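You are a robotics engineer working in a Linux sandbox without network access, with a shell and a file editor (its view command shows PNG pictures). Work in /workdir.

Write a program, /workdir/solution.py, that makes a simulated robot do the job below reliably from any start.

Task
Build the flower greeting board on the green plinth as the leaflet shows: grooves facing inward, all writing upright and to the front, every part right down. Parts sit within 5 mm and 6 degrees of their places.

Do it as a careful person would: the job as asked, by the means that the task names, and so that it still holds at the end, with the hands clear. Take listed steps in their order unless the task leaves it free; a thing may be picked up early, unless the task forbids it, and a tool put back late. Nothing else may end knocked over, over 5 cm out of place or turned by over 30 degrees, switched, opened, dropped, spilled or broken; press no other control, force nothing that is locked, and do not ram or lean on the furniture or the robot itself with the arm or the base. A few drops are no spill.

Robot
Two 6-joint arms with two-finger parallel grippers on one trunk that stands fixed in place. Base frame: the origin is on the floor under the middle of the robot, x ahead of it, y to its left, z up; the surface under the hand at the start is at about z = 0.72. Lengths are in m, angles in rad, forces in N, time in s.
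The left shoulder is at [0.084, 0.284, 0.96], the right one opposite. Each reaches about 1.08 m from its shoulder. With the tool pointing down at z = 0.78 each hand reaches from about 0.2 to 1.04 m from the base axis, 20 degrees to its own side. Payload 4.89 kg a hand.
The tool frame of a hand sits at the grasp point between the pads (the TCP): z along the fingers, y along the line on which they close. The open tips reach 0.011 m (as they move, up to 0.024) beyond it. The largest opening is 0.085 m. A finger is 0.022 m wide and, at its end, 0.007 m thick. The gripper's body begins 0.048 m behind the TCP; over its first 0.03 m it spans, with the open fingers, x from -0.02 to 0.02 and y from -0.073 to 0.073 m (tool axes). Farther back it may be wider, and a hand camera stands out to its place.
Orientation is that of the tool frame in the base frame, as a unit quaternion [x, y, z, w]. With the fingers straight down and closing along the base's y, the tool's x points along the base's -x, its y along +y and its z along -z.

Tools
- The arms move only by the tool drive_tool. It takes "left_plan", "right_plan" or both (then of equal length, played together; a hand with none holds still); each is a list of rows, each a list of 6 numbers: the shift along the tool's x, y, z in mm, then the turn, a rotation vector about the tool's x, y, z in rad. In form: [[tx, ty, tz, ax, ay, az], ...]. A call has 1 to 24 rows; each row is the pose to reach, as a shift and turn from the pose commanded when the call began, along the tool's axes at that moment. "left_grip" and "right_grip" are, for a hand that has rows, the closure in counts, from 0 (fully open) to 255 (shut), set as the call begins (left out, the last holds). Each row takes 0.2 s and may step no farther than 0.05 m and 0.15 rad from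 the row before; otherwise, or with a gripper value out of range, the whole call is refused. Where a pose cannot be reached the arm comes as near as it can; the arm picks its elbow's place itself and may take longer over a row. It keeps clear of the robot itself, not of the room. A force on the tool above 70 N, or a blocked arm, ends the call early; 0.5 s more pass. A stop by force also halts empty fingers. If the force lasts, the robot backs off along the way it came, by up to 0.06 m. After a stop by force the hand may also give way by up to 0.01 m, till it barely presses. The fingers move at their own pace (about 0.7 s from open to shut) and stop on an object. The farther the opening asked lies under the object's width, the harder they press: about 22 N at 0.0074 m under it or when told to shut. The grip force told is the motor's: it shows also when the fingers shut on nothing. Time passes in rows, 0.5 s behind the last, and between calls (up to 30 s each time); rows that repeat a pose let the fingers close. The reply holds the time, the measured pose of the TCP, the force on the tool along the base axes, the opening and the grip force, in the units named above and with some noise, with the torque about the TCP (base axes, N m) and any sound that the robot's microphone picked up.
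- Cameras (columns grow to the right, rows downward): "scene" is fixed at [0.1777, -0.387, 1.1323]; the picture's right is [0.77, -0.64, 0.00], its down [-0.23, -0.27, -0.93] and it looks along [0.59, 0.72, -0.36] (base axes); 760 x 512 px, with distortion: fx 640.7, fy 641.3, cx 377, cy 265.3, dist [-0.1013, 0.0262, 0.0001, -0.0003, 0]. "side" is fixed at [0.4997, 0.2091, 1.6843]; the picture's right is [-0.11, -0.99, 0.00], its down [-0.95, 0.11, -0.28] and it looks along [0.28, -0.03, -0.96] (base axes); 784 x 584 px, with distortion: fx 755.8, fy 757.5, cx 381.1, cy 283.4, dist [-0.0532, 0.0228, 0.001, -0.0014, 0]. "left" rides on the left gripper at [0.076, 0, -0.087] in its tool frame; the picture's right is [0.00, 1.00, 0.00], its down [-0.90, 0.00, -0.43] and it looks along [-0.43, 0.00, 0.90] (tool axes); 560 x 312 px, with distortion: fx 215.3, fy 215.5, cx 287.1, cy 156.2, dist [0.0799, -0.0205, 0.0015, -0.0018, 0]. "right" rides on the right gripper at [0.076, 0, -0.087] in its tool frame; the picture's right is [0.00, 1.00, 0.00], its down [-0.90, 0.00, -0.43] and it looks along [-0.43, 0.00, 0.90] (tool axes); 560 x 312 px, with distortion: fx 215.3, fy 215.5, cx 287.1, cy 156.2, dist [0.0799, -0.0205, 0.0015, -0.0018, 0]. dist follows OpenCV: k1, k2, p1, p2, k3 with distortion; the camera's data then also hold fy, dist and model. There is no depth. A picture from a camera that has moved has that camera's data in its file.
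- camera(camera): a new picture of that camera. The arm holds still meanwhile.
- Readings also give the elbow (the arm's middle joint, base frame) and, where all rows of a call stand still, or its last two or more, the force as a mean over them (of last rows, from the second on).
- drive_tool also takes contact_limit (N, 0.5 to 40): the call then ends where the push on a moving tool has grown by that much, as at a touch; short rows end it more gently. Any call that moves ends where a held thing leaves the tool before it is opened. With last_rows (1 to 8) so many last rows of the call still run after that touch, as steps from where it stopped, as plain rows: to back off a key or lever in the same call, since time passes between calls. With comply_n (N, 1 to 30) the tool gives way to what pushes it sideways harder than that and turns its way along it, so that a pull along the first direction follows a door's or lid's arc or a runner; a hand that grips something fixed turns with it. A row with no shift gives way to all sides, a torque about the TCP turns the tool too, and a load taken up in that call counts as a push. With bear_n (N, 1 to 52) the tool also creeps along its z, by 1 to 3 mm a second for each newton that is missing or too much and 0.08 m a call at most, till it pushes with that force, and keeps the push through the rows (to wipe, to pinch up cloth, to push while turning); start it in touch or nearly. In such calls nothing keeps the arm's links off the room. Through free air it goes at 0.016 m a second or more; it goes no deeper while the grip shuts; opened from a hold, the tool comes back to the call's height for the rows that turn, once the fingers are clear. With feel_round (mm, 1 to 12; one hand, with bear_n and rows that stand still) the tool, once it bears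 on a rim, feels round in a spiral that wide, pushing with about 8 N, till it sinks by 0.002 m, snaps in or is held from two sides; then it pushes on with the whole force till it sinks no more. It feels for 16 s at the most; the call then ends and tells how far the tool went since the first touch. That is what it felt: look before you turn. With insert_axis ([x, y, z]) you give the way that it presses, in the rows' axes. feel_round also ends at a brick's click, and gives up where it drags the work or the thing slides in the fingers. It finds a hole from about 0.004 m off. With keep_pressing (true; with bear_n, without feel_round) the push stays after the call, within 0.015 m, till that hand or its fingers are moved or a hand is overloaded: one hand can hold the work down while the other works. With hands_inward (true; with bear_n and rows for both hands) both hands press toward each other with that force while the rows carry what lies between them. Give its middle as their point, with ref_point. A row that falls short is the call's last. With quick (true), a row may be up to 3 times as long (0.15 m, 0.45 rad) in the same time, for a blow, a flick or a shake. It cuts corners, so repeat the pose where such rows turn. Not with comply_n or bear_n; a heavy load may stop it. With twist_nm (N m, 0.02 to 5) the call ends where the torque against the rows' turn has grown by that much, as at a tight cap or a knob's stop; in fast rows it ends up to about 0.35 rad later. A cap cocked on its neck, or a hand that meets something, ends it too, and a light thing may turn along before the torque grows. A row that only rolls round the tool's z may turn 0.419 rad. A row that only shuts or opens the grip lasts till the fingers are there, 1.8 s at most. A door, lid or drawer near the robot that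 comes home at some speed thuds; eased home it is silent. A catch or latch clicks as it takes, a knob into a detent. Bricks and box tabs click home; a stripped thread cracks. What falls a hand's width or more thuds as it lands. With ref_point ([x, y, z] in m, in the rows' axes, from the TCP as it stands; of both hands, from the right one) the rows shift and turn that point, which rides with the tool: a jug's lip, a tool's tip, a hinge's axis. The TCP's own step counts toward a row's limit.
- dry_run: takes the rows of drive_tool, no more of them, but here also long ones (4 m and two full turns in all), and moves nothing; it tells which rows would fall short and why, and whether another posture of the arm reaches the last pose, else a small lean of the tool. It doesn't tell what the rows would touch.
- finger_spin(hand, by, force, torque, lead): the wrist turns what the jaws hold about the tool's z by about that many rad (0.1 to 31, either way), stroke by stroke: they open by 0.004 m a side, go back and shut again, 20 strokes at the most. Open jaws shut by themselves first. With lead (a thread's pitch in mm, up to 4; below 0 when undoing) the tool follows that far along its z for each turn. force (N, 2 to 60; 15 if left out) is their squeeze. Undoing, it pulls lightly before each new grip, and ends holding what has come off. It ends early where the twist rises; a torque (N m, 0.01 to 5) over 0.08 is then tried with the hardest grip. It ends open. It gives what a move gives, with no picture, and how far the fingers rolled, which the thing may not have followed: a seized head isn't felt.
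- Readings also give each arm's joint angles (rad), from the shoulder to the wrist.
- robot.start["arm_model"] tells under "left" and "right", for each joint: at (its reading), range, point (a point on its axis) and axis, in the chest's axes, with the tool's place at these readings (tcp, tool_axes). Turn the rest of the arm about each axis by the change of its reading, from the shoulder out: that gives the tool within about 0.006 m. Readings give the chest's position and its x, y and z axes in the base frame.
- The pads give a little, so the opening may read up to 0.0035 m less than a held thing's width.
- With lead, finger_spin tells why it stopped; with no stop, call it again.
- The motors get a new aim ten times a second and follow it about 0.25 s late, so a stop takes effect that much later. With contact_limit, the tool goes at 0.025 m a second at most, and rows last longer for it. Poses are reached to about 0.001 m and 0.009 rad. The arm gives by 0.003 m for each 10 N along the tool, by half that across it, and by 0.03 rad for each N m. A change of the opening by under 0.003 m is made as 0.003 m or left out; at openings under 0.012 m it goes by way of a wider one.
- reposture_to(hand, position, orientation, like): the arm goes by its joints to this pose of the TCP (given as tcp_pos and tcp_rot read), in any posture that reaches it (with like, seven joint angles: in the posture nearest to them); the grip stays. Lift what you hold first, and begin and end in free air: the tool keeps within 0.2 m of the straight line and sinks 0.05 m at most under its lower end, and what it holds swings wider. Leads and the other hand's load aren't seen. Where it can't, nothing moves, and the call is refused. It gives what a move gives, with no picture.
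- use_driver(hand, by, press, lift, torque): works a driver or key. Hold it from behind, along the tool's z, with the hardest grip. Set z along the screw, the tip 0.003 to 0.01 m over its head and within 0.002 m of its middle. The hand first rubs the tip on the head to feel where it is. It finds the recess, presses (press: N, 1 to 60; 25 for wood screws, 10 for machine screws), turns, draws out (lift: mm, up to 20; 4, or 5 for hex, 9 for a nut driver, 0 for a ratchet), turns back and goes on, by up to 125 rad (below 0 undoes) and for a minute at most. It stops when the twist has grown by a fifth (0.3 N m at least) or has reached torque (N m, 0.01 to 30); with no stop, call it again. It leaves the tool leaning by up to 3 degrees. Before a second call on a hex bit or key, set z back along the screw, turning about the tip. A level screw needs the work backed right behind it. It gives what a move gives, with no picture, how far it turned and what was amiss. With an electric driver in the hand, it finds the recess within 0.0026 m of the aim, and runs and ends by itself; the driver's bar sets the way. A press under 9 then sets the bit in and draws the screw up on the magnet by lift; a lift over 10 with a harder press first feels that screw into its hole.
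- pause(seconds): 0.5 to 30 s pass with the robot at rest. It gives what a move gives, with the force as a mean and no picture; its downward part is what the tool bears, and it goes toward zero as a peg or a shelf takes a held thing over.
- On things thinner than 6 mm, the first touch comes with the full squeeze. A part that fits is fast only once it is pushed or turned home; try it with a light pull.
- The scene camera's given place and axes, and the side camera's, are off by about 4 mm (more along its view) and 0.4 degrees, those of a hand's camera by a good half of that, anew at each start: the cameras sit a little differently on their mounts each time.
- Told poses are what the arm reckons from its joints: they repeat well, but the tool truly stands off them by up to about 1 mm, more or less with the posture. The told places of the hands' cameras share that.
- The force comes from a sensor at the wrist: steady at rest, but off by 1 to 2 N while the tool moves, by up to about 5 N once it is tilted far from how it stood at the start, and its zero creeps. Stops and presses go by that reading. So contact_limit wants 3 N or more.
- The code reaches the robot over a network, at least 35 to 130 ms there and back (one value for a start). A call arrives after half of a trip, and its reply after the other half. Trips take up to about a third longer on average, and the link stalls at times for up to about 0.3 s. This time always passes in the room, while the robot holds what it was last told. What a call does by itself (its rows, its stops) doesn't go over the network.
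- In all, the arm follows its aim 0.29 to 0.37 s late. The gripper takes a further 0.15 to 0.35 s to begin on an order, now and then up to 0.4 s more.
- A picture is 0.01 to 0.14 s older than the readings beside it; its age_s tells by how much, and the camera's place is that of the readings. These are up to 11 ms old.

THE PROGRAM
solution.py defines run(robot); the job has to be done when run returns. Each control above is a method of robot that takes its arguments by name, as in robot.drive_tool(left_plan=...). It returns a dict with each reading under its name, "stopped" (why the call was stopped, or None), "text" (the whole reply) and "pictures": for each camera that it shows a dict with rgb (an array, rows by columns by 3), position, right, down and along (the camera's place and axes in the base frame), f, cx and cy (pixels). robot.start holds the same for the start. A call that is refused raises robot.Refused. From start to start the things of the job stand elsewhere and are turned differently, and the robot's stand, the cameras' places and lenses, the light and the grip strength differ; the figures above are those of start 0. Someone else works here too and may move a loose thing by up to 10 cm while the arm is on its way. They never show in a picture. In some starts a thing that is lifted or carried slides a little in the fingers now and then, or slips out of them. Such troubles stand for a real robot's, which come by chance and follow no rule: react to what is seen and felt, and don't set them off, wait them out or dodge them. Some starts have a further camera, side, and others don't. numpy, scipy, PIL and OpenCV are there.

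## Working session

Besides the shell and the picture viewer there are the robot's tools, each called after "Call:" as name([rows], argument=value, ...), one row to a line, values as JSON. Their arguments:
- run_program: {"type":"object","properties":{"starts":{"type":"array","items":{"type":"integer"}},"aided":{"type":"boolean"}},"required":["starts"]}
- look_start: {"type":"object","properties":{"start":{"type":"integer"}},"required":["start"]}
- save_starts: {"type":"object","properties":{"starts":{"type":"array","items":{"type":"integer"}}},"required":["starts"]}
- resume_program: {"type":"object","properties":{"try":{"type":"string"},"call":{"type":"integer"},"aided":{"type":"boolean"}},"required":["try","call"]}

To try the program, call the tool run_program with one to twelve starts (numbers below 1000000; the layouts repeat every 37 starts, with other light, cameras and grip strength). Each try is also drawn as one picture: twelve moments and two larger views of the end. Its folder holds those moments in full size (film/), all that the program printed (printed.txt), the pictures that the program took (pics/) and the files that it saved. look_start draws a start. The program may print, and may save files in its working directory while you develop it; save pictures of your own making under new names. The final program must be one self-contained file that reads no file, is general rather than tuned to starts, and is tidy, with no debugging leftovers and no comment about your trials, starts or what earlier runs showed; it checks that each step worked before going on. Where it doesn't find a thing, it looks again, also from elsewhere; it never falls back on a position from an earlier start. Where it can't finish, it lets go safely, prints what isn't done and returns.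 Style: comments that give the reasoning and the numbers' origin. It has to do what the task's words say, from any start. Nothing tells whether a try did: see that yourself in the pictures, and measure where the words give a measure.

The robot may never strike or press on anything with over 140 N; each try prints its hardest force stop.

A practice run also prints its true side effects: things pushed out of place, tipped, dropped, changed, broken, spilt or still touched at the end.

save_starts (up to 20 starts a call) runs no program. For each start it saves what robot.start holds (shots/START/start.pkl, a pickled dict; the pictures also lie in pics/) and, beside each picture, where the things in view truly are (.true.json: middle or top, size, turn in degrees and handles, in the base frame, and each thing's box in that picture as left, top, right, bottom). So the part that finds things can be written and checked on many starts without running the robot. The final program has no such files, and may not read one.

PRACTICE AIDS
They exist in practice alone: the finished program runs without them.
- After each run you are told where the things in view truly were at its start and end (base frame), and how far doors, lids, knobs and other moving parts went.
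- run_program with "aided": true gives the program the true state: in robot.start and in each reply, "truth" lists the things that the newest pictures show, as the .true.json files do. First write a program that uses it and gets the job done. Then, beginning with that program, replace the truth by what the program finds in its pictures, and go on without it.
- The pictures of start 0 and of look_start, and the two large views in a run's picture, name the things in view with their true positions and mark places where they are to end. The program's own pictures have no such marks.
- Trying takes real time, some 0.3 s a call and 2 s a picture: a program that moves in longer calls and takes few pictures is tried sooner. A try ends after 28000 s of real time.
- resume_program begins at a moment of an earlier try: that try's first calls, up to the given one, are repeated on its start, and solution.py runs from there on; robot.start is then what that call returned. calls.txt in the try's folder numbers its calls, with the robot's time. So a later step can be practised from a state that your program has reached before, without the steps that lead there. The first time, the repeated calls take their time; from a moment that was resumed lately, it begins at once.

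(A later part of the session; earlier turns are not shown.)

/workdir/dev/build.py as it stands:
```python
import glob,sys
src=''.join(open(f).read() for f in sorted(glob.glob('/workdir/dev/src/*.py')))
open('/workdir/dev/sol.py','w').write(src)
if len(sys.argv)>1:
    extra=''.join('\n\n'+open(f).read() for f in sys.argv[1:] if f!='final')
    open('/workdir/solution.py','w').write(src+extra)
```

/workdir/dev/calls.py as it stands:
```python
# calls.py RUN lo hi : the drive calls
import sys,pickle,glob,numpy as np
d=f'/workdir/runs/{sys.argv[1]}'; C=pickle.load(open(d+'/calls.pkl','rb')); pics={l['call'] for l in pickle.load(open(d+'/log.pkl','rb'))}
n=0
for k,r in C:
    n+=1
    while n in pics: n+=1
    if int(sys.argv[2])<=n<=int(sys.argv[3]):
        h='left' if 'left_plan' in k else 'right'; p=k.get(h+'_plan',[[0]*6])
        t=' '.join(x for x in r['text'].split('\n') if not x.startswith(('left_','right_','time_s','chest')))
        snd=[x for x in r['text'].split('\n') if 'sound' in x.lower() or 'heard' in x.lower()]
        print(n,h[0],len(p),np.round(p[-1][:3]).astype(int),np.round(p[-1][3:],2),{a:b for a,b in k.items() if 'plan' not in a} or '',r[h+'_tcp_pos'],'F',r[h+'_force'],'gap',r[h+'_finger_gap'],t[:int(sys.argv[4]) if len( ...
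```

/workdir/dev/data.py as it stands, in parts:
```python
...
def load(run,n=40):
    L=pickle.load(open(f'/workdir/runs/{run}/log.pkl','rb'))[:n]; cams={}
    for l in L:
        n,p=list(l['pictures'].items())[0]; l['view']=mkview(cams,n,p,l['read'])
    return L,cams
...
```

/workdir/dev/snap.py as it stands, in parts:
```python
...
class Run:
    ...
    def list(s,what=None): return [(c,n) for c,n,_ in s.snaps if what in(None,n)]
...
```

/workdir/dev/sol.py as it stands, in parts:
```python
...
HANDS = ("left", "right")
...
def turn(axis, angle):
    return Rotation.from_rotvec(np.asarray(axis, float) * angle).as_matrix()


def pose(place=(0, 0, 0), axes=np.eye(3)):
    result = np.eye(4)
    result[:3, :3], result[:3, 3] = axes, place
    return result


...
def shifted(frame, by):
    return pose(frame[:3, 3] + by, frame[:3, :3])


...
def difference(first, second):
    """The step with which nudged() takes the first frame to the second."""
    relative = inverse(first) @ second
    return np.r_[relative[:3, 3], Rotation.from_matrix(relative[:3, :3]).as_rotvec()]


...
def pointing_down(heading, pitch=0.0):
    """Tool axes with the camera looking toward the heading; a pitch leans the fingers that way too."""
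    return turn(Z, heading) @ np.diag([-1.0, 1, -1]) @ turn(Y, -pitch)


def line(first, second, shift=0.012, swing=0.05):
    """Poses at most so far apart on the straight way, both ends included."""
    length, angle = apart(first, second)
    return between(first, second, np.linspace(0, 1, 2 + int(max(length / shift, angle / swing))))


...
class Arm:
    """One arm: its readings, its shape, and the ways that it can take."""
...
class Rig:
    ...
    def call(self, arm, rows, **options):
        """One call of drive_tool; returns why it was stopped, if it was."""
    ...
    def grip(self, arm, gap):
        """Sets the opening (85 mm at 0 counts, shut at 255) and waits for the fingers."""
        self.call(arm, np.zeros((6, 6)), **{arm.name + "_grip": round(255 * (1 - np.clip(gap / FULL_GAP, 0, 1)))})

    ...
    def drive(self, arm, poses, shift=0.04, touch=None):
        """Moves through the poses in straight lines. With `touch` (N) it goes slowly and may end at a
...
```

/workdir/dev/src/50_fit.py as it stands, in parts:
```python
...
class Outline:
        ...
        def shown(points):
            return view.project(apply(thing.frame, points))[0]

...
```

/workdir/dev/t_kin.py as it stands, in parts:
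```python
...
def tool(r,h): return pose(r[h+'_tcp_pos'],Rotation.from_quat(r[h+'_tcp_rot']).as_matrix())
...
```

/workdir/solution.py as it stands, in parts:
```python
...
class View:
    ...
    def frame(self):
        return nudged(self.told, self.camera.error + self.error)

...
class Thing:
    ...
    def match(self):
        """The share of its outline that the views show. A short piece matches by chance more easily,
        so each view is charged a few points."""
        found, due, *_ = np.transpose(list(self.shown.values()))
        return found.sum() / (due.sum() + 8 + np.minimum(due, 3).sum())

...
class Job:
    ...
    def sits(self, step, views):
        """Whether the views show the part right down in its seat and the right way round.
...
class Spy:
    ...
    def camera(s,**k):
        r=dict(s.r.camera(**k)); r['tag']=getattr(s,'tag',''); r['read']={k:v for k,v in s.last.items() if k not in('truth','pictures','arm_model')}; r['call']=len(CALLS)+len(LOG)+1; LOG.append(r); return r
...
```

View /workdir/v.png

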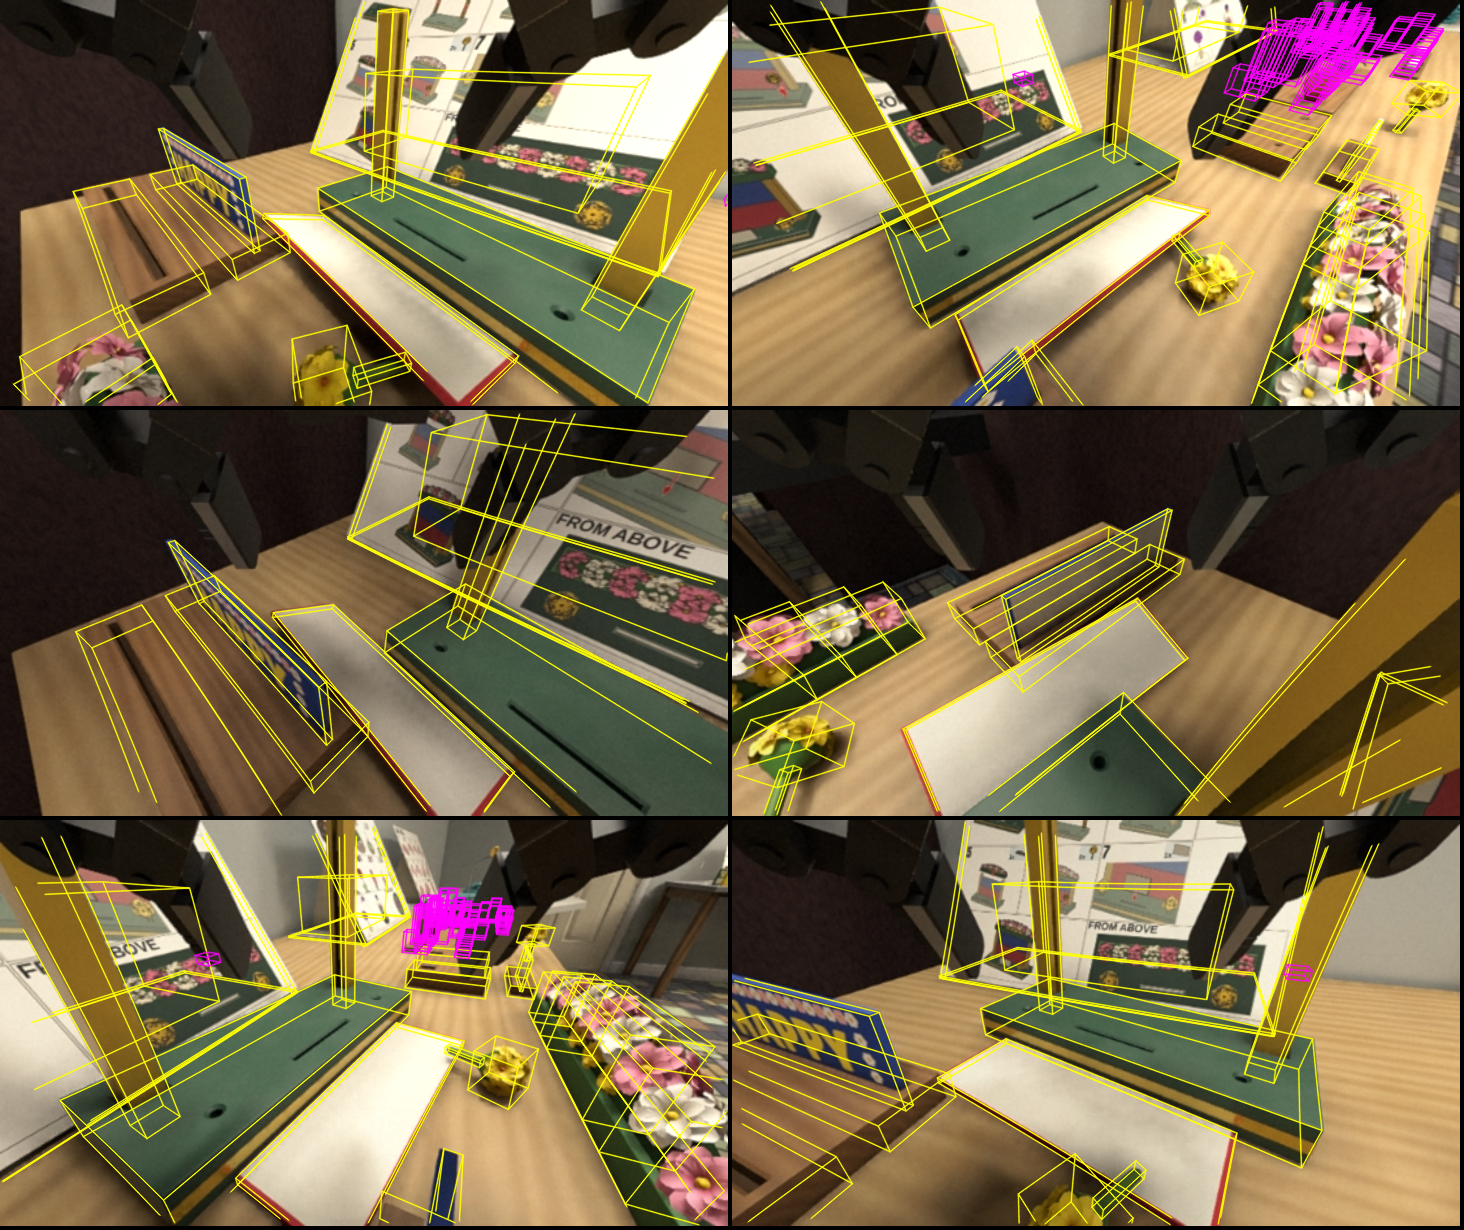

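```bash
cd /workdir/dev; cat src/70_arm.py | sed -n 1,279p; python calls.py 023_start127 440 452 10; python - <<'E'
import pickle
L=pickle.load(open('/workdir/runs/023_start127/log.pkl','rb'))
for l in L:
    if l['call']==449: print([(t['name'],t['centre'],t['yaw'],t.get('tilt')) for t in l['truth']])
E
```

```text
# ---------------------------------------------------------------------------------------- the arms

MARGIN = 0.015  # kept from everything on free ways: the model is good to about 5 mm, and rows cut corners


def pointing_down(heading, pitch=0.0):
    """Tool axes with the camera looking toward the heading; a pitch leans the fingers that way too."""
    return turn(Z, heading) @ np.diag([-1.0, 1, -1]) @ turn(Y, -pitch)


def line(first, second, shift=0.012, swing=0.05):
    """Poses at most so far apart on the straight way, both ends included."""
    length, angle = apart(first, second)
    return between(first, second, np.linspace(0, 1, 2 + int(max(length / shift, angle / swing))))


def lines(poses, *steps):
    return np.concatenate([line(a, b, *steps) for a, b in zip(poses, poses[1:])])


def carrying_toll(room, shape, frames):
    """What a metre costs with a part at these frames. It should travel over the bench and low, in case it
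    falls, but above the 62 mm of the loose parts, which someone may have moved."""
    places = apply(inverse(room.bench), frames[:, :3] @ np.r_[shape.middle, 1])
    lowest = (shape.corners @ frames[:, 2, :3].T).min(0) + frames[:, 2, 3] - BENCH_Z
    return 1 + 8 * np.maximum(lowest - 0.08, 0) + 3 * ramp(lowest, 0.075, 0.05) + 6 * ramp(places[:, :2].min(1), 0.08, 0)


class Arm:
    """One arm: its readings, its shape, and the ways that it can take."""

    def __init__(self, name, start):
        self.name, self.linkage = name, Linkage(start["arm_model"][name], start["chest position"])
        self.column = Boxes([pose(self.linkage.base - 0.04 * Z)], [(0.075, 0.075, 0.125)])
        self.held = None  # the thing in the fingers
        self.random = np.random.default_rng(3)
        self.read(start)

    @property
    def hold(self):
        """The held thing's pose in the tool frame."""
        return inverse(self.tool) @ self.held.frame if self.held else None

    def read(self, reply):
        hold = self.hold
        self.tool = pose(reply[self.name + "_tcp_pos"], Rotation.from_quat(reply[self.name + "_tcp_rot"]).as_matrix())
        self.gap = float(np.clip(reply[self.name + "_finger_gap"], 0, FULL_GAP))
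        if self.held:
            self.held.frame = self.tool @ hold

    @property
    def shape(self):
        """The hand and what it holds, in the tool frame."""
        return hand_boxes(self.gap) + (self.held.shape.boxes.at(self.hold) if self.held else Boxes())

    def links(self, tool):
        """A box round each link, from the shoulder out."""
        balls, boxes = iter(self.linkage.solve(tool[None])[2][0]), Boxes()
        for _, _, count, radius in Linkage.LINKS:
            first, *_, last = itertools.islice(balls, count)
            along = unit(last - first)
            across = unit(np.cross(along, (0.01, 0.02, 1)))
            boxes += Boxes([pose((first + last) / 2, np.c_[across, np.cross(along, across), along])],
                           [(radius, radius, np.linalg.norm(last - first) / 2 + 0.7 * radius)])
        return boxes

    def sweep(self, tools):
        """The room that the whole arm takes at these poses."""
        shape = self.shape  # the controller wants some 0.02 m more round the links than they measure
        return sum((self.links(tool).grown(0.02) + shape.at(tool) for tool in tools), self.column.grown(0.02))

    def clearance(self, tools, shape, obstacles, links_need=0.0):
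        """For each pose: whether it is in reach, and how far the arm stays off the obstacles and itself."""
        good, _, balls = self.linkage.solve(tools)
        gaps = shape.gaps(tools, obstacles + self.column)
        for part in (slice(2, 17), slice(17, None)):  # the long links, then the wrist; the shoulder stays put
            nearby = obstacles.near(balls[:, part], 0.1)
            gaps = np.minimum(gaps, (nearby.distance(balls[:, part]) - Linkage.RADII[part]).min(1) - links_need)
        own = (balls[:, :17] - tools[:, None, :3, 3]) @ tools[:, :3, :3]
        return good, np.minimum(gaps, (shape.distance(own) - Linkage.RADII[:17]).min(1) - 0.01)

    def free(self, tools, shape, obstacles, margin=MARGIN):
        result = self.linkage.solve(tools)[0]
        if result.any():
            result[result] = self.clearance(tools[result], shape, obstacles)[1] > margin
        return result

    def stations(self, start, goal, count):
        """Poses that a way may lead through: above and behind both ends, and at random round about."""
        random = self.random
        poses = [shifted(end, Z * up - back * end[:3, 2]) for end in (start, goal)
                 for up, back in ((0.03, 0), (0.06, 0), (0.1, 0), (0.15, 0), (0.22, 0), (0, 0.06), (0.05, 0.12))]
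        for middle in between(start, goal, random.random(count)):
            if random.random() < 0.6:
                middle[:3, :3] = pointing_down(random.uniform(-np.pi, np.pi), random.normal(0, 0.25))
            inward = random.uniform(0, 0.4) * (self.linkage.base - middle[:3, 3]) * (1, 1, 0)
            poses.append(shifted(middle, inward * random.integers(2) + random.normal(0, 0.06, 3) + 0.08 * Z))
        return np.array(poses)

    def route(self, start, goal, shape, obstacles, toll=None):
        """The cheapest free chain of straight moves, or None. Moves are checked only once they are wanted."""
        ends = np.array([start, goal])
        reachable, own_gaps = self.clearance(ends, shape, obstacles)

        def passable(first, second):
            poses = line(first, second)
            good, gaps = self.clearance(poses, shape, obstacles)
            # Close to an end that is itself tight, it is enough not to come closer.
            off = np.linalg.norm(poses[:, None, :3, 3] - ends[:, :3, 3], axis=-1)
            needed = np.where(off < 0.12, np.minimum(own_gaps - 0.001, MARGIN), MARGIN).min(1)
            return np.all((good | (off[:, 0] < 0.06) & ~reachable[0]) & (gaps > needed))

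        for count in (60, 300) if reachable[1] and own_gaps[1] > 0 else ():
            nodes = self.stations(start, goal, count)
            nodes = np.r_[ends, nodes[self.free(nodes, shape, obstacles)]]
            quaternions = Rotation.from_matrix(nodes[:, :3, :3]).as_quat()
            angles = 2 * np.arccos(np.minimum(abs(quaternions @ quaternions.T), 1))
            lengths = np.linalg.norm(nodes[:, None, :3, 3] - nodes[:, :3, 3], axis=-1)
            rates = toll(nodes) if toll else np.ones(len(nodes))
            rolls = self.linkage.solve(nodes)[1]
            costs = (lengths + 0.12 * angles) * (rates[:, None] + rates) / 2 + 0.03
            costs[(angles > 2.6) | (abs(rolls[:, None] - rolls) > 3.6)] = np.inf  # past the last joint's stop
            passed = set()
            for _ in range(count * 2):
                before = dijkstra(costs, indices=1, return_predecessors=True)[1]
                if before[0] < 0:
                    break
                chain = [0]
                while chain[-1] != 1:
                    chain.append(before[chain[-1]])
                for move in set(zip(chain, chain[1:])) - passed:
                    if not passable(*nodes[list(move)]):
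                        costs[move] = costs[move[::-1]] = np.inf
                        break
                    passed.add(move)
                else:
                    return list(nodes[chain])
        return None


class Rig:
    """Both arms and the cameras, moved with the room in mind."""

    def __init__(self, robot):
        self.robot, self.arms = robot, [Arm(name, robot.start) for name in HANDS]
        self.cameras = {name: Camera(name) for name in robot.start["pictures"]}
        self.first_views = [self.view(name, picture) for name, picture in robot.start["pictures"].items()]
        self.room, self.random = Room(bench_corner(self.first_views)), np.random.default_rng(4)

    def other(self, arm):
        return self.arms[arm is self.arms[0]]

    def view(self, name, picture):
        cover = Boxes()
        for arm in self.arms:
            links = arm.links(arm.tool)
            if arm.name == name:  # its camera lies within the boxes of the wrist and of the camera itself
                cover += finger_boxes(arm.gap).at(arm.tool) + Boxes(links.frames[:3], links.halves[:3])
            else:
                cover += hand_boxes(arm.gap).at(arm.tool) + links
        return View(self.cameras[name], picture, cover.grown(0.002) + TRUNK)

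    def look(self, name):
        return self.view(name, self.robot.camera(camera=name)["pictures"][name])

    def fixed_views(self):
        return [self.look(name) for name in self.cameras if name not in HANDS]

    def call(self, arm, rows, **options):
        """One call of drive_tool; returns why it was stopped, if it was."""
        try:
            reply = self.robot.drive_tool(**{arm.name + "_plan": [[float(v) for v in row] for row in rows]}, **options)
        except self.robot.Refused as refusal:
            raise Trouble(f"the {arm.name} arm refused a move: {refusal}")
        gaps, stopped = [each.gap for each in self.arms], reply["stopped"] or ""
        for each in self.arms:
            each.read(reply)
        for each, gap in zip(self.arms, gaps):
            if each.held and (each.gap < gap - min(0.006, 0.6 * gap) or each is arm and "left the tool" in stopped):
                part, each.held = each.held, None
                self.room.things.remove(part)
                raise Trouble(f"the {part.shape.name} slipped out of the {each.name} hand")
        return stopped

    def grip(self, arm, gap):
        """Sets the opening (85 mm at 0 counts, shut at 255) and waits for the fingers."""
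        self.call(arm, np.zeros((6, 6)), **{arm.name + "_grip": round(255 * (1 - np.clip(gap / FULL_GAP, 0, 1)))})

    def feel_down(self, arm):
        """For a peg that stands on the rim of its hole: feels round 4 mm wide, and pushes it home with 10 N."""
        self.call(arm, np.zeros((3, 6)), bear_n=10, feel_round=4, insert_axis=(-arm.tool[2, :3]).tolist())

    def drive(self, arm, poses, shift=0.04, touch=None):
        """Moves through the poses in straight lines. With `touch` (N) it goes slowly and may end at a
        touch, which is then told by returning True."""
        steps, origin = [], arm.tool
        for first, second in zip([origin, *poses], poses):
            steps += [*line(first, second, shift, 0.13)[1:], second]  # the repeat keeps a corner sharp
        steps.append(steps[-1])  # pictures are up to 0.14 s old, so the hand must have come to rest
        for chunk in np.array_split(steps, 1 + len(steps) // 24):
            rows = [difference(origin, step) * (1000, 1000, 1000, 1, 1, 1) for step in chunk]
            stopped = self.call(arm, rows, **({"contact_limit": touch} if touch else {}))
            origin = chunk[-1]
            short = apart(arm.tool, origin)[0] > 0.01
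            if touch and ("as much as was asked" in stopped or short and not stopped):
                return True
            if stopped or short:
                raise Trouble(f"the {arm.name} arm did not get through: {stopped or 'it fell short'}")
        return False

    def way(self, arm, start, goal, shape, obstacles, part=None, hold=None):
        def toll(tools):
            return carrying_toll(self.room, part.shape, tools @ hold)
        return arm.route(start, goal, shape, obstacles, toll if part else None)

    def go(self, arm, goal, afterwards=(), other_stays=False, avoid=Boxes()):
        """Takes a free way to the goal, the other arm clearing that and the poses to come afterwards.
        Returns whether there was such a way."""
        other, obstacles = self.other(arm), self.room.obstacles(arm.held) + avoid
        for heed_other in (True,) if other_stays else (False, True):
            around = other.sweep([other.tool]) if heed_other else other.column.grown(0.06)
            way = self.way(arm, arm.tool, goal, arm.shape, obstacles + around, arm.held, arm.hold)
            if way and (other_stays or self.make_way(other, arm.sweep(lines([*way, *afterwards], 0.05, 0.25)))):
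                self.drive(arm, way[1:])
                return True
        return False

    def make_way(self, arm, needed):
        """Gets the arm out of the needed room, to the nearest of its resting poses that is."""
        if arm.free(arm.tool[None], arm.shape, needed)[0]:
            return True
        rests = np.array([pose(arm.linkage.base + turn(Z, heading) @ (radius, 0, height), pointing_down(heading))
                          for heading in np.arange(-1.8, 1.9, 0.2) for radius in (0.3, 0.42, 0.54)
                          for height in (0.08, 0.18)])
        rests = rests[arm.free(rests, arm.shape, self.room.obstacles(arm.held) + needed, 0.028)]
        nearest = sorted(rests, key=lambda rest: np.dot(apart(arm.tool, rest), (1, 0.1)))
        return any(self.go(arm, rest, other_stays=True) for rest in nearest[:4])

    def look_at(self, points, distance, arms, earlier=(), facing=(), ignoring=(), avoid=Boxes(), above=0.0):
        """A picture of the points from about that distance, from another side than the earlier views and, if
        possible, from one of the `facing` directions; None if no arm gets to such a place. The hand ends
        at least `above` the bench. An arm that holds a part stays where it is."""
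        target, tools, eyes, costs, choices = points.mean(0), [], [], [], []
        bearings = np.array([np.arctan2(*(target - view.frame[:3, 3])[1::-1]) for view in earlier])
        for heading, height, farther in itertools.product(np.arange(16) * np.pi / 8, (0.2, 0.45, 0.7, 0.95, 1.2, 1.45),
                                                          (1, 1.3, 1.7, 2.3)):
            # Aimed 0.2 rad above the picture's middle, where the fingers hide nothing.
            axes = pointing_down(heading, QUARTER - height - CAMERA_PITCH + 0.2)
            sight = turn(Z, heading) @ (-np.cos(height), 0, np.sin(height))
            eyes.append(target + farther * distance * sight)
            tools.append(pose(eyes[-1] - axes @ CAMERA_PLACE, axes))
            # From the opposite side, an upright edge shows the same as before; from across, most that is new.
            sameness = np.cos(bearings - heading) ** 2 * np.where(np.cos(bearings - heading) > 0, 1.5, 0.8)
            costs.append(2 * np.log(farther) + abs(height - 0.8) + sameness.sum()
                         + 3 * min((1 - sight @ way for way in facing), default=0) + 0.1 * self.random.random())
        tools = np.array(tools)
        for arm in arms:
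            other = self.other(arm)
            around = other.sweep([other.tool]) if other.held else Boxes()
            obstacles = self.room.obstacles() + self.room.top.grown((0, 0, above)) + avoid + around
            blockers = self.room.furnishings(*ignoring)
            if other.held:
                blockers += other.links(other.tool) + hand_boxes(other.gap).at(other.tool)
            for i in np.flatnonzero(arm.free(tools, arm.shape, obstacles, 0.02)):
                hidden = blockers.near(np.r_[points, [eyes[i]]], 0).hide(eyes[i], points).mean()
                choices.append((costs[i] + 3 * hidden + np.dot(apart(arm.tool, tools[i]), (0.6, 0.12)), i, arm))
        for _, i, arm in sorted(choices, key=lambda choice: choice[0])[:5]:
            if self.go(arm, tools[i], other_stays=bool(self.other(arm).held)):
                return self.look(arm.name)
        return None

    def looks_at(self, count, points, distance, arms, earlier=(), **wishes):
        """Up to so many pictures, each from another side."""
        views = []
        for _ in range(count):
            views += filter(None, [self.look_at(points, distance, arms, [*earlier, *views], **wishes)])
        return views
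440 l 11 [  18 -108  124] [-0.37 -0.24 -0.68]  [0.7279, 0.2175, 0.8353] F [-0.1, -0.6, 0.7] gap 0.0853 left joint 
442 l 15 [-44 -53  32] [-0.92 -0.01 -1.28]  [0.6991, 0.1464, 0.8354] F [1.0, -0.4, 1.4] gap 0.0853 left joint 
444 l 12 [-41 -21  19] [-0.57  0.22 -1.03]  [0.7484, 0.1451, 0.8439] F [-0.3, -0.6, 0.9] gap 0.0853 left joint 
446 l 4 [-38  21  10] [-0.    0.25 -0.  ]  [0.727, 0.1837, 0.8486] F [-0.3, -0.6, 0.9] gap 0.0853 left joint 
448 l 3 [0 0 1] [ 0. -0.  0.]  [0.7274, 0.1847, 0.8476] F [-0.2, -0.8, 0.6] gap 0.0853 left joint 
450 l 6 [ 76 -84 -59] [ 0.   -0.25  0.  ]  [0.8117, 0.1019, 0.8964] F [-0.2, 0.1, 1.0] gap 0.0853 left joint 
452 l 18 [-30  71  26] [ 0.75 -0.2   1.38]  [0.7404, 0.1395, 0.8826] F [0.8, -0.3, 1.6] gap 0.0853 left joint 
[('green plinth', [0.806, 0.152, 0.734], -100.0, 0), ('red lettered panel', [0.725, 0.169, 0.722], -100.0, 90), ('blue lettered panel', [0.682, 0.355, 0.759], -90.0, 0), ('gold grooved post', [0.844, 0.247, 0.812], -100.0, 0), ('yellow posy', [0.663, 0.126, 0.736], 61.0, 86), ('gold grooved post', [0.808, 0.05, 0.812], 80.0, 0), ('yellow posy', [0.596, -0.242, 0.748], 118.0, 0), ('pink flower crown', [0.591, 0.097, 0.751], -86.0, 0), ('white name card', [0.62, -0.105, 0.745], -90.0, 0), ('flower board leaflet', [0.978, 0.24, 0.853], -90.0, 0), ('narrow pink petal cup', [0.695, -0.242, 0.749], -90.0, 0), ('stem with a brass nut', [0.777, -0.242, 0.772], -90.0, 0)]
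```

```bash
cd /workdir/dev; python build.py >/dev/null; cp sol.py /tmp/exp.py; cat >> /tmp/exp.py <<'E'

def run(robot):
    rig=object.__new__(Rig); rig.robot=robot; rig.arms=[Arm(n,robot.start) for n in HANDS]
    arm=rig.arms[0]
    def tr(msg):
        r=robot.camera(camera='left'); print(msg,arm.tool[:3,3].round(4),r['left_force'],[(t['name'][:6],t['centre'],t['yaw'],t.get('tilt')) for t in r['truth'] if t['name'][:5] in('red l','green','yello')][:3])
    up=shifted(arm.tool,(0.98-arm.tool[2,3])*Z)
    top=pose((0.725,0.169,0.98),pointing_down(np.radians(-10)))
    rig.drive(arm,[up,top]); rig.grip(arm,0.05)
    rig.drive(arm,[shifted(top,-0.22*Z)]); tr('above')
    print(rig.drive(arm,[shifted(top,-0.25*Z)],0.002,touch=4)); tr('touch')
    def slide(d,a,**k):
        goal=shifted(arm.tool@pose(axes=turn(Z,-a)),d); rows=[difference(arm.tool,s)*(1000,1000,1000,1,1,1) for s in line(arm.tool,goal,0.004,0.03)[1:]]
        rows+=[rows[-1]]
        print('stop',rig.call(arm,rows,**k))
    along=turn(Z,np.radians(-10))
    slide(along@(0,-0.02,0),0); tr('plain 20 along')
    slide(along@(0,-0.02,0),0,bear_n=5); tr('bear 20 along')
    slide(along@(-0.02,0,0),-0.2,bear_n=5); tr('bear 20 away, turn')
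    rig.drive(arm,[shifted(arm.tool,0.05*Z)],0.01); tr('off')
E
cp /workdir/solution.py /tmp/solution_keep.py; cp /tmp/exp.py /workdir/solution.py; ls ../runs/023_start127 | head; grep -c . ../runs/023_start127/calls.txt; sed -n 447,452p ../runs/023_start127/calls.txt | cut -c1-100
```

```text
calls.pkl
calls.txt
debug.txt
film
film.png
log.pkl
pics
printed.txt
snaps.pkl
solution.py
479
447 1041.9 s camera
448 1046.2 s drive_tool
449 1046.2 s camera
450 1048.5 s drive_tool
451 1048.5 s camera
452 1053.4 s drive_tool
```

Call:
resume_program(try="023_start127", call=449, aided=true)

```text
start 127: the program crashed; ended at 1056 s after 4 calls; force stops 0; side effects: none; picture: runs/024_start127/film.png
truly, at the start (base frame, m): green plinth middle [0.8, 0.153, 0.734], turned -97.0 degrees; red lettered panel middle [0.618, 0.355, 0.759], turned -90.0 degrees; blue lettered panel middle [0.682, 0.355, 0.759], turned -90.0 degrees; gold grooved post middle [0.735, -0.065, 0.812], turned -180.0 degrees; yellow posy middle [0.696, 0.109, 0.748], turned 18.0 degrees; gold grooved post middle [0.735, -0.145, 0.812], turned -180.0 degrees; yellow posy middle [0.596, -0.242, 0.748], turned 118.0 degrees; pink flower crown middle [0.591, 0.097, 0.751], turned -86.0 degrees; white name card middle [0.62, -0.105, 0.745], turned -90.0 degrees; narrow pink petal cup middle [0.695, -0.242, 0.749], turned -90.0 degrees; sleeve with two leaves middle [0.695, -0.325, 0.747], turned -90.0 degrees; stem with a brass nut middle [0.777, -0.242, 0.772], turned -90.0 degrees; flower board leaflet middle [0.978, 0.24, 0.853], turned -90.0 degrees; wide red petal cup middle [0.777, -0.33, 0.747], turned -90.0 degrees; pale green calyx middle [0.695, -0.412, 0.738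], turned -90.0 degrees; cream light bud middle [0.777, -0.41, 0.752], turned -90.0 degrees
truly, at the end (base frame, m): green plinth middle [0.806, 0.152, 0.734], turned -100.0 degrees; red lettered panel middle [0.725, 0.169, 0.722], turned -100.0 degrees; blue lettered panel middle [0.682, 0.355, 0.759], turned -90.0 degrees; gold grooved post middle [0.844, 0.247, 0.812], turned -100.0 degrees; yellow posy middle [0.663, 0.126, 0.736], turned 61.0 degrees; gold grooved post middle [0.808, 0.05, 0.812], turned 80.0 degrees; yellow posy middle [0.596, -0.242, 0.748], turned 118.0 degrees; pink flower crown middle [0.591, 0.097, 0.751], turned -86.0 degrees; white name card middle [0.62, -0.105, 0.745], turned -90.0 degrees; flower board leaflet middle [0.978, 0.24, 0.853], turned -90.0 degrees; narrow pink petal cup middle [0.695, -0.242, 0.749], turned -90.0 degrees; stem with a brass nut middle [0.777, -0.242, 0.772], turned -90.0 degrees
Traceback (most recent call last):
  File "solution.py", line 2181, in run
    rig.drive(arm,[shifted(top,-0.22*Z)]); tr('above')
                                           ~~^^^^^^^^^
  File "solution.py", line 2177, in tr
    r=robot.camera(camera='left'); print(msg,arm.tool[:3,3].round(4),r['left_force'],[(t['name'][:6],t['centre'],t['yaw'],t.get('tilt')) for t in r['truth'] if t['name'][:5] in('red l','green','yello')][:3])
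                                                                     ~^^^^^^^^^^^^^^
KeyError: 'left_force'
```

```bash
cd /workdir; sed -i "s/,r\['left_force'\],/,/" solution.py
```

```text
(no output)
```

Call:
resume_program(try="023_start127", call=449, aided=true)

```text
start 127: the program ran to its end; ended at 1067 s after 14 calls; force stops 0; side effects: none; picture: runs/025_start127/film.png
truly, at the start (base frame, m): green plinth middle [0.8, 0.153, 0.734], turned -97.0 degrees; red lettered panel middle [0.618, 0.355, 0.759], turned -90.0 degrees; blue lettered panel middle [0.682, 0.355, 0.759], turned -90.0 degrees; gold grooved post middle [0.735, -0.065, 0.812], turned -180.0 degrees; yellow posy middle [0.696, 0.109, 0.748], turned 18.0 degrees; gold grooved post middle [0.735, -0.145, 0.812], turned -180.0 degrees; yellow posy middle [0.596, -0.242, 0.748], turned 118.0 degrees; pink flower crown middle [0.591, 0.097, 0.751], turned -86.0 degrees; white name card middle [0.62, -0.105, 0.745], turned -90.0 degrees; narrow pink petal cup middle [0.695, -0.242, 0.749], turned -90.0 degrees; sleeve with two leaves middle [0.695, -0.325, 0.747], turned -90.0 degrees; stem with a brass nut middle [0.777, -0.242, 0.772], turned -90.0 degrees; flower board leaflet middle [0.978, 0.24, 0.853], turned -90.0 degrees; wide red petal cup middle [0.777, -0.33, 0.747], turned -90.0 degrees; pale green calyx middle [0.695, -0.412, 0.738], turned -90.0 degrees; cream light bud middle [0.777, -0.41, 0.752], turned -90.0 degrees
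truly, at the end (base frame, m): green plinth middle [0.806, 0.152, 0.734], turned -100.0 degrees; red lettered panel middle [0.711, 0.159, 0.722], turned -104.0 degrees; blue lettered panel middle [0.682, 0.355, 0.759], turned -90.0 degrees; gold grooved post middle [0.844, 0.247, 0.812], turned -100.0 degrees; yellow posy middle [0.663, 0.126, 0.736], turned 61.0 degrees; gold grooved post middle [0.808, 0.05, 0.812], turned 80.0 degrees; yellow posy middle [0.596, -0.242, 0.748], turned 118.0 degrees; pink flower crown middle [0.591, 0.097, 0.751], turned -86.0 degrees; white name card middle [0.62, -0.105, 0.745], turned -90.0 degrees; flower board leaflet middle [0.978, 0.24, 0.853], turned -90.0 degrees; narrow pink petal cup middle [0.695, -0.242, 0.749], turned -90.0 degrees; stem with a brass nut middle [0.777, -0.242, 0.772], turned -90.0 degrees
above [0.7245 0.1697 0.7597] [('green ', [0.806, 0.152, 0.734], -100.0, 0), ('red le', [0.725, 0.169, 0.722], -100.0, 90), ('yellow', [0.663, 0.126, 0.736], 61.0, 86)]
True
touch [0.7249 0.1695 0.7459] [('green ', [0.806, 0.152, 0.734], -100.0, 0), ('red le', [0.725, 0.169, 0.722], -100.0, 90), ('yellow', [0.663, 0.126, 0.736], 61.0, 86)]
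stop 
plain 20 along [0.7212 0.15   0.7459] [('green ', [0.806, 0.152, 0.734], -100.0, 0), ('red le', [0.725, 0.168, 0.722], -100.0, 90), ('yellow', [0.663, 0.126, 0.736], 61.0, 86)]
stop 
bear 20 along [0.7181 0.1304 0.7458] [('green ', [0.806, 0.152, 0.734], -100.0, 0), ('red le', [0.723, 0.158, 0.722], -100.0, 90), ('yellow', [0.663, 0.126, 0.736], 61.0, 86)]
stop 
bear 20 away, turn [0.6987 0.1334 0.7458] [('green ', [0.806, 0.152, 0.734], -100.0, 0), ('red le', [0.711, 0.159, 0.722], -104.0, 90), ('yellow', [0.663, 0.126, 0.736], 61.0, 86)]
off [0.6983 0.1342 0.7936] [('green ', [0.806, 0.152, 0.734], -100.0, 0), ('red le', [0.711, 0.159, 0.722], -104.0, 90), ('yellow', [0.663, 0.126, 0.736], 61.0, 86)]
```

```bash
cd /workdir/dev; cp sol.py /tmp/exp.py; cat >> /tmp/exp.py <<'E'

def run(robot):
    rig=object.__new__(Rig); rig.robot=robot; rig.arms=[Arm(n,robot.start) for n in HANDS]
    arm=rig.arms[0]
    def tr():
        r=robot.camera(camera='left'); t=[t for t in r['truth'] if t['name'][:5]=='red l'][0]; return np.array(t['centre']),t['yaw']
    up=shifted(arm.tool,(0.98-arm.tool[2,3])*Z)
    top=pose((0.725,0.169,0.98),pointing_down(np.radians(-10)))
    rig.drive(arm,[up,top]); rig.drive(arm,[shifted(top,-0.2*Z)])
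    along=turn(Z,np.radians(-10)); sign=-1
    for gap,lean,force,speed in ((0.05,0,12,0.004),(0.05,0,3,0.004),(0,0,6,0.004),(0.05,0.3,6,0.004),(0.085,0,6,0.004),(0.05,0,6,0.001),(0.05,0,6,0.01),(0.05,0,25,0.004)):
        p,y=tr(); rig.grip(arm,gap)
        at=pose((*p[:2],0.765),pointing_down(np.radians(-10),lean))
        rig.drive(arm,[at],0.01); rig.drive(arm,[shifted(at,-0.04*Z)],0.002,touch=4)
        rig.call(arm,np.zeros((5,6)),bear_n=force)
        a=arm.tool; goal=shifted(arm.tool,along@(0,0.02*sign,0)); rows=[difference(arm.tool,s)*(1000,1000,1000,1,1,1) for s in line(arm.tool,goal,speed,0.03)[1:]]
        rig.call(arm,rows+rows[-1:],bear_n=force); b=arm.tool
        rig.drive(arm,[shifted(arm.tool,0.03*Z)],0.01); q,z=tr()
        print(gap,lean,force,speed,'hand',((b-a)[:3,3]*1e3).round(1),'panel',((q-p)*1e3).round(1),z-y); sign=-sign
E
cp /tmp/exp.py /workdir/solution.py
```

```text
(no output)
```

Call:
resume_program(try="023_start127", call=449, aided=true)

```text
start 127: the program crashed; ended at 1065 s after 9 calls; force stops 0; side effects: none; picture: runs/026_start127/film.png
truly, at the start (base frame, m): green plinth middle [0.8, 0.153, 0.734], turned -97.0 degrees; red lettered panel middle [0.618, 0.355, 0.759], turned -90.0 degrees; blue lettered panel middle [0.682, 0.355, 0.759], turned -90.0 degrees; gold grooved post middle [0.735, -0.065, 0.812], turned -180.0 degrees; yellow posy middle [0.696, 0.109, 0.748], turned 18.0 degrees; gold grooved post middle [0.735, -0.145, 0.812], turned -180.0 degrees; yellow posy middle [0.596, -0.242, 0.748], turned 118.0 degrees; pink flower crown middle [0.591, 0.097, 0.751], turned -86.0 degrees; white name card middle [0.62, -0.105, 0.745], turned -90.0 degrees; narrow pink petal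 cup middle [0.695, -0.242, 0.749], turned -90.0 degrees; sleeve with two leaves middle [0.695, -0.325, 0.747], turned -90.0 degrees; stem with a brass nut middle [0.777, -0.242, 0.772], turned -90.0 degrees; flower board leaflet middle [0.978, 0.24, 0.853], turned -90.0 degrees; wide red petal cup middle [0.777, -0.33, 0.747], turned -90.0 degrees; pale green calyx middle [0.695, -0.412, 0.738], turned -90.0 degrees; cream light bud middle [0.777, -0.41, 0.752], turned -90.0 degrees
truly, at the end (base frame, m): green plinth middle [0.806, 0.152, 0.734], turned -100.0 degrees; red lettered panel middle [0.724, 0.162, 0.722], turned -100.0 degrees; blue lettered panel middle [0.682, 0.355, 0.759], turned -90.0 degrees; gold grooved post middle [0.844, 0.247, 0.812], turned -100.0 degrees; yellow posy middle [0.663, 0.126, 0.736], turned 61.0 degrees; gold grooved post middle [0.808, 0.05, 0.812], turned 80.0 degrees; yellow posy middle [0.596, -0.242, 0.748], turned 118.0 degrees; pink flower crown middle [0.591, 0.097, 0.751], turned -86.0 degrees; white name card middle [0.62, -0.105, 0.745], turned -90.0 degrees; flower board leaflet middle [0.978, 0.24, 0.853], turned -90.0 degrees; narrow pink petal cup middle [0.695, -0.242, 0.749], turned -90.0 degrees; stem with a brass nut middle [0.777, -0.242, 0.772], turned -90.0 degrees
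Traceback (most recent call last):
  File "solution.py", line 2189, in run
    rig.drive(arm,[shifted(arm.tool,0.03*Z)],0.01); q,z=tr()
    ~~~~~~~~~^^^^^^^^^^^^^^^^^^^^^^^^^^^^^^^^^^^^^
  File "solution.py", line 1209, in drive
    raise Trouble(f"the {arm.name} arm did not get through: {stopped or 'it fell short'}")
<run_path>.Trouble: the left arm did not get through: stopped in row 3 (left hand): the held thing left the tool; the commanded pose is now the measured one
```

```bash
cd /workdir/dev; export PYTHONPATH=.:$PYTHONPATH; cp /tmp/solution_keep.py ../solution.py; cat > /tmp/b.py <<'E'
from snap import *
import os
fw=S.Job.fit_with_board; P=[None]
def f(s,b,*a):
    fw(s,b,*a)
    if b: P[0]=b[0][0]
S.Job.fit_with_board=f
for d in sorted(glob.glob('/workdir/runs/02[0-3]*')):
    R=Run(os.path.basename(d))
    rv=R.list('review')
    if not rv: continue
    c=[c for c,n in R.list('sits') if c>rv[0][0]][0]
    job,args=R.at(c,'sits'); views=args[1]
    for v in views: v.rgb
    out=[]
    for st in job.steps[:4]:
        ok=job.sits(st,views); p=P[0]; t=np.sum(list(p.shown.values()),0)
        out.append('%s %.2f %d/%d e%d/%d %s'%('ok' if ok else 'NO',p.match(),*t,(S.difference(job.plinth.frame@st.seat,p.frame)[:3]*1e3).round()))
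    print(d[-12:],' | '.join(out))
E
python /tmp/b.py; sed -n '/^def fit/,/^def side_scores/p' src/50_fit.py | head -70; sed -n '/^def resting/,$p' src/60_room.py
```

```text
/020_start42 ok 0.85 102/103 e0/0 [-0. -0. -0.] | ok 0.86 119/120 e0/0 [-0. -0. -0.] | NO 0.81 99/102 e0/0 [-0. -1.  3.] | ok 0.82 136/146 e0/0 [ 0. -1. -1.]
/020_start60 NO 0.84 113/114 e0/0 [ 1. -0. -0.] | ok 0.81 98/101 e0/0 [-0.  1. -0.] | ok 0.53 76/124 e0/0 [-0.  0.  2.] | ok 0.79 76/81 e0/0 [ 0. -1. -2.]
/020_start72 ok 0.88 131/131 e0/0 [ 0. -0.  0.] | ok 0.83 111/114 e0/0 [-0. -0. -0.] | NO 0.73 101/119 e0/0 [-0.  2.  4.] | ok 0.67 50/55 e0/0 [ 0. -1. -1.]
021_start115 ok 0.62 64/87 e0/0 [-0. -0.  0.] | ok 0.75 57/57 e0/0 [-0. -0. -0.] | ok 0.87 113/114 e0/0 [-0.  1.  2.] | ok 0.77 76/84 e0/0 [ 0. -1. -2.]
021_start118 ok 0.62 63/85 e0/0 [-0. -0. -0.] | ok 0.78 61/61 e0/0 [-0.  0. -0.] | NO 0.86 109/109 e0/0 [-0.  0.  3.] | ok 0.81 111/120 e0/0 [ 0. -0. -2.]
021_start121 ok 0.81 83/83 e0/0 [-0. -1. -0.] | ok 0.85 110/113 e0/0 [-1. -1. -0.] | ok 0.80 89/91 e0/0 [-0.  1.  2.] | ok 0.69 86/107 e0/0 [-0. -1. -0.]
/021_start66 ok 0.79 79/80 e0/0 [ 0. -0. -0.] | ok 0.78 89/94 e0/0 [-0. -0. -0.] | ok 0.85 122/124 e0/0 [-0.  0.  1.] | ok 0.82 82/87 e0/0 [ 0. -1. -1.]
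022_start122 ok 0.77 49/50 e0/0 [-0.  0. -0.] | ok 0.66 68/87 e0/0 [-0. -0. -0.] | NO 0.84 91/92 e0/0 [-0. -0.  3.] | NO 0.00 0/0 e0/0 [-0. -0. -0.]
022_start124 ok 0.78 76/77 e0/0 [-0. -0. -0.] | ok 0.71 105/129 e0/0 [-0. -1. -0.] | NO 0.83 86/87 e0/0 [-0.  0.  3.] | ok 0.76 92/101 e0/0 [-0. -1. -1.]
022_start125 ok 0.72 68/78 e0/0 [-0. -0. -0.] | ok 0.83 100/101 e0/0 [-0. -0. -0.] | NO 0.71 51/52 e0/0 [-0. -0.  3.] | NO 0.00 0/0 e0/0 [ 0. -0. -0.]
023_start128 ok 0.78 62/62 e0/0 [ 0.  0. -0.] | ok 0.82 95/99 e0/0 [-0. -0. -0.] | ok 0.81 80/82 e0/0 [-0.  1.  1.] | NO 0.45 19/25 e0/0 [ 0. -0. -1.]
023_start129 ok 0.70 90/112 e0/0 [-0.  0. -0.] | ok 0.84 122/124 e0/0 [-0. -0. -0.] | NO 0.00 0/0 e0/0 [-0.  1. -2.] | ok 0.78 95/102 e0/0 [-0. -1. -1.]
def fit(beliefs, views, blockers, reach=6, calibrate=False):
    """Moves things till their edges lie on the pictures' edges (Gauss-Newton, with a narrowing window).

    A belief is (thing, pivot, spread): the thing may be off by about that step of the pivot frame. The
    cameras' errors are solved along, so that things seen together are placed rightly to each other;
    with `calibrate` they are kept.
    """
    things, cameras = [b[0] for b in beliefs], list(dict.fromkeys(v.camera for v in views))
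    members = things + cameras + views
    slot = {member: slice(6 * i, 6 * i + 6) for i, member in enumerate(members)}
    prior = block_diag(*[np.diag(np.asarray(b[2], float) ** -2) for b in beliefs],
                       *[c.information for c in cameras],
                       *[np.diag((POSTURE_SPREAD * (1 if v.camera.name in HANDS else 0.3)) ** -2) for v in views])
    state, errors = np.zeros(len(prior)), [c.error for c in cameras]
    pivots = {thing: (pivot, inverse(pivot) @ thing.frame) for thing, pivot, _ in beliefs}
    for windows in (np.geomspace(reach / 2, 1.2, 6), (1.5, 1.1, 0.9, 0.8, 0.8)):
        outlines = [Outline(thing, view, sum((t.boxes for t in things if t is not thing), blockers),
                            round(2 * windows[0] + 1)) for thing in things for view in views]
        for window in windows:
            normal, right = prior.copy(), -prior @ state
            for line in outlines:
                miss, sure = line.misses(window)
                weight = sure * line.worth * (line.outer | (window < 1.3)) / (window ** 2 + 4 * line.rough ** 2)
                by_eye = -line.leverage(line.view.frame)
                rates = np.c_[line.leverage(line.thing.frame @ inverse(pivots[line.thing][1])), by_eye, by_eye]
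                at = np.r_[slot[line.thing], slot[line.view.camera], slot[line.view]]
                normal[np.ix_(at, at)] += rates.T @ (weight[:, None] * rates)
                right[at] += rates.T @ (weight * miss)
            state += np.linalg.solve(normal, right)
            for thing, (pivot, rest) in pivots.items():
                thing.frame = nudged(pivot, state[slot[thing]]) @ rest
            for camera, error in zip(cameras, errors):
                camera.error = error + state[slot[camera]]
            for view in views:
                view.error = state[slot[view]]
    for thing in things:
        thing.shown = {line.view.name: line.tally() for line in outlines if line.thing is thing}
    for camera, error in zip(cameras, errors):
        if calibrate:
            camera.information = np.linalg.inv(np.linalg.inv(normal)[slot[camera], slot[camera]])
        else:
            camera.error = error
    for view in views:
        view.error = np.zeros(6)


PLAIN = 0.025  # grain and shading make a plain face's brightness vary by less than this share
CHANCE = 0.22  # a plain face correlates with marks by up to 0.1, the marked one by 0.4 to 0.9


def brightness(view, points):
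    """As a logarithm, so that a pattern has the same depth in light and in shade."""
    column, row = np.moveaxis(view.project(points)[0], -1, 0)
    return np.log(ndimage.map_coordinates(view.rgb[..., 1], [row, column], order=1, mode="nearest") + 0.05)


def squareness(view, frame, marks, blockers):
    """How squarely the view shows each of these marks, 0 for not at all."""
    points, normals, eye = apply(frame, marks[..., :3]), marks[..., 3:6] @ frame[:3, :3].T, view.frame[:3, 3]
    hidden = blockers.hide(eye, (points + 0.002 * normals).reshape(-1, 3)).reshape(marks.shape[:2])
    return ramp(np.sum(normals * unit(eye - points), axis=-1), 0.3, 0.7) * (view.locate(points)[2] & ~hidden)


def contrast(values, weights):
    """Each mark's value against those next to it in its row, which leaves out light and shade."""
    total, count = (ndimage.gaussian_filter1d(each, 4, mode="constant") for each in (values * weights, 1.0 * weights))
    return values - total / (count + 1e-9)


def side_scores(thing, views, blockers):
def resting(thing, leaning=False):
    """The belief about a thing at rest: what stands may sway in its block, what lies on a face is level."""
    height, tilt = 0.0003, 0.001
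    if thing.shape.steady:
        thing.frame = pose((*thing.frame[:2, 3], BENCH_Z), turn(Z, np.arctan2(thing.frame[1, 0], thing.frame[0, 0])))
    elif leaning:
        height, tilt = 0.01, 0.3
    elif thing.upright or thing.shape in (POSY, CROWN):
        height, tilt = 0.003, 0.03 if thing.upright else 0.2
    return thing, pose(thing.middle), (0.01, 0.01, height, tilt, tilt, 0.15)
```

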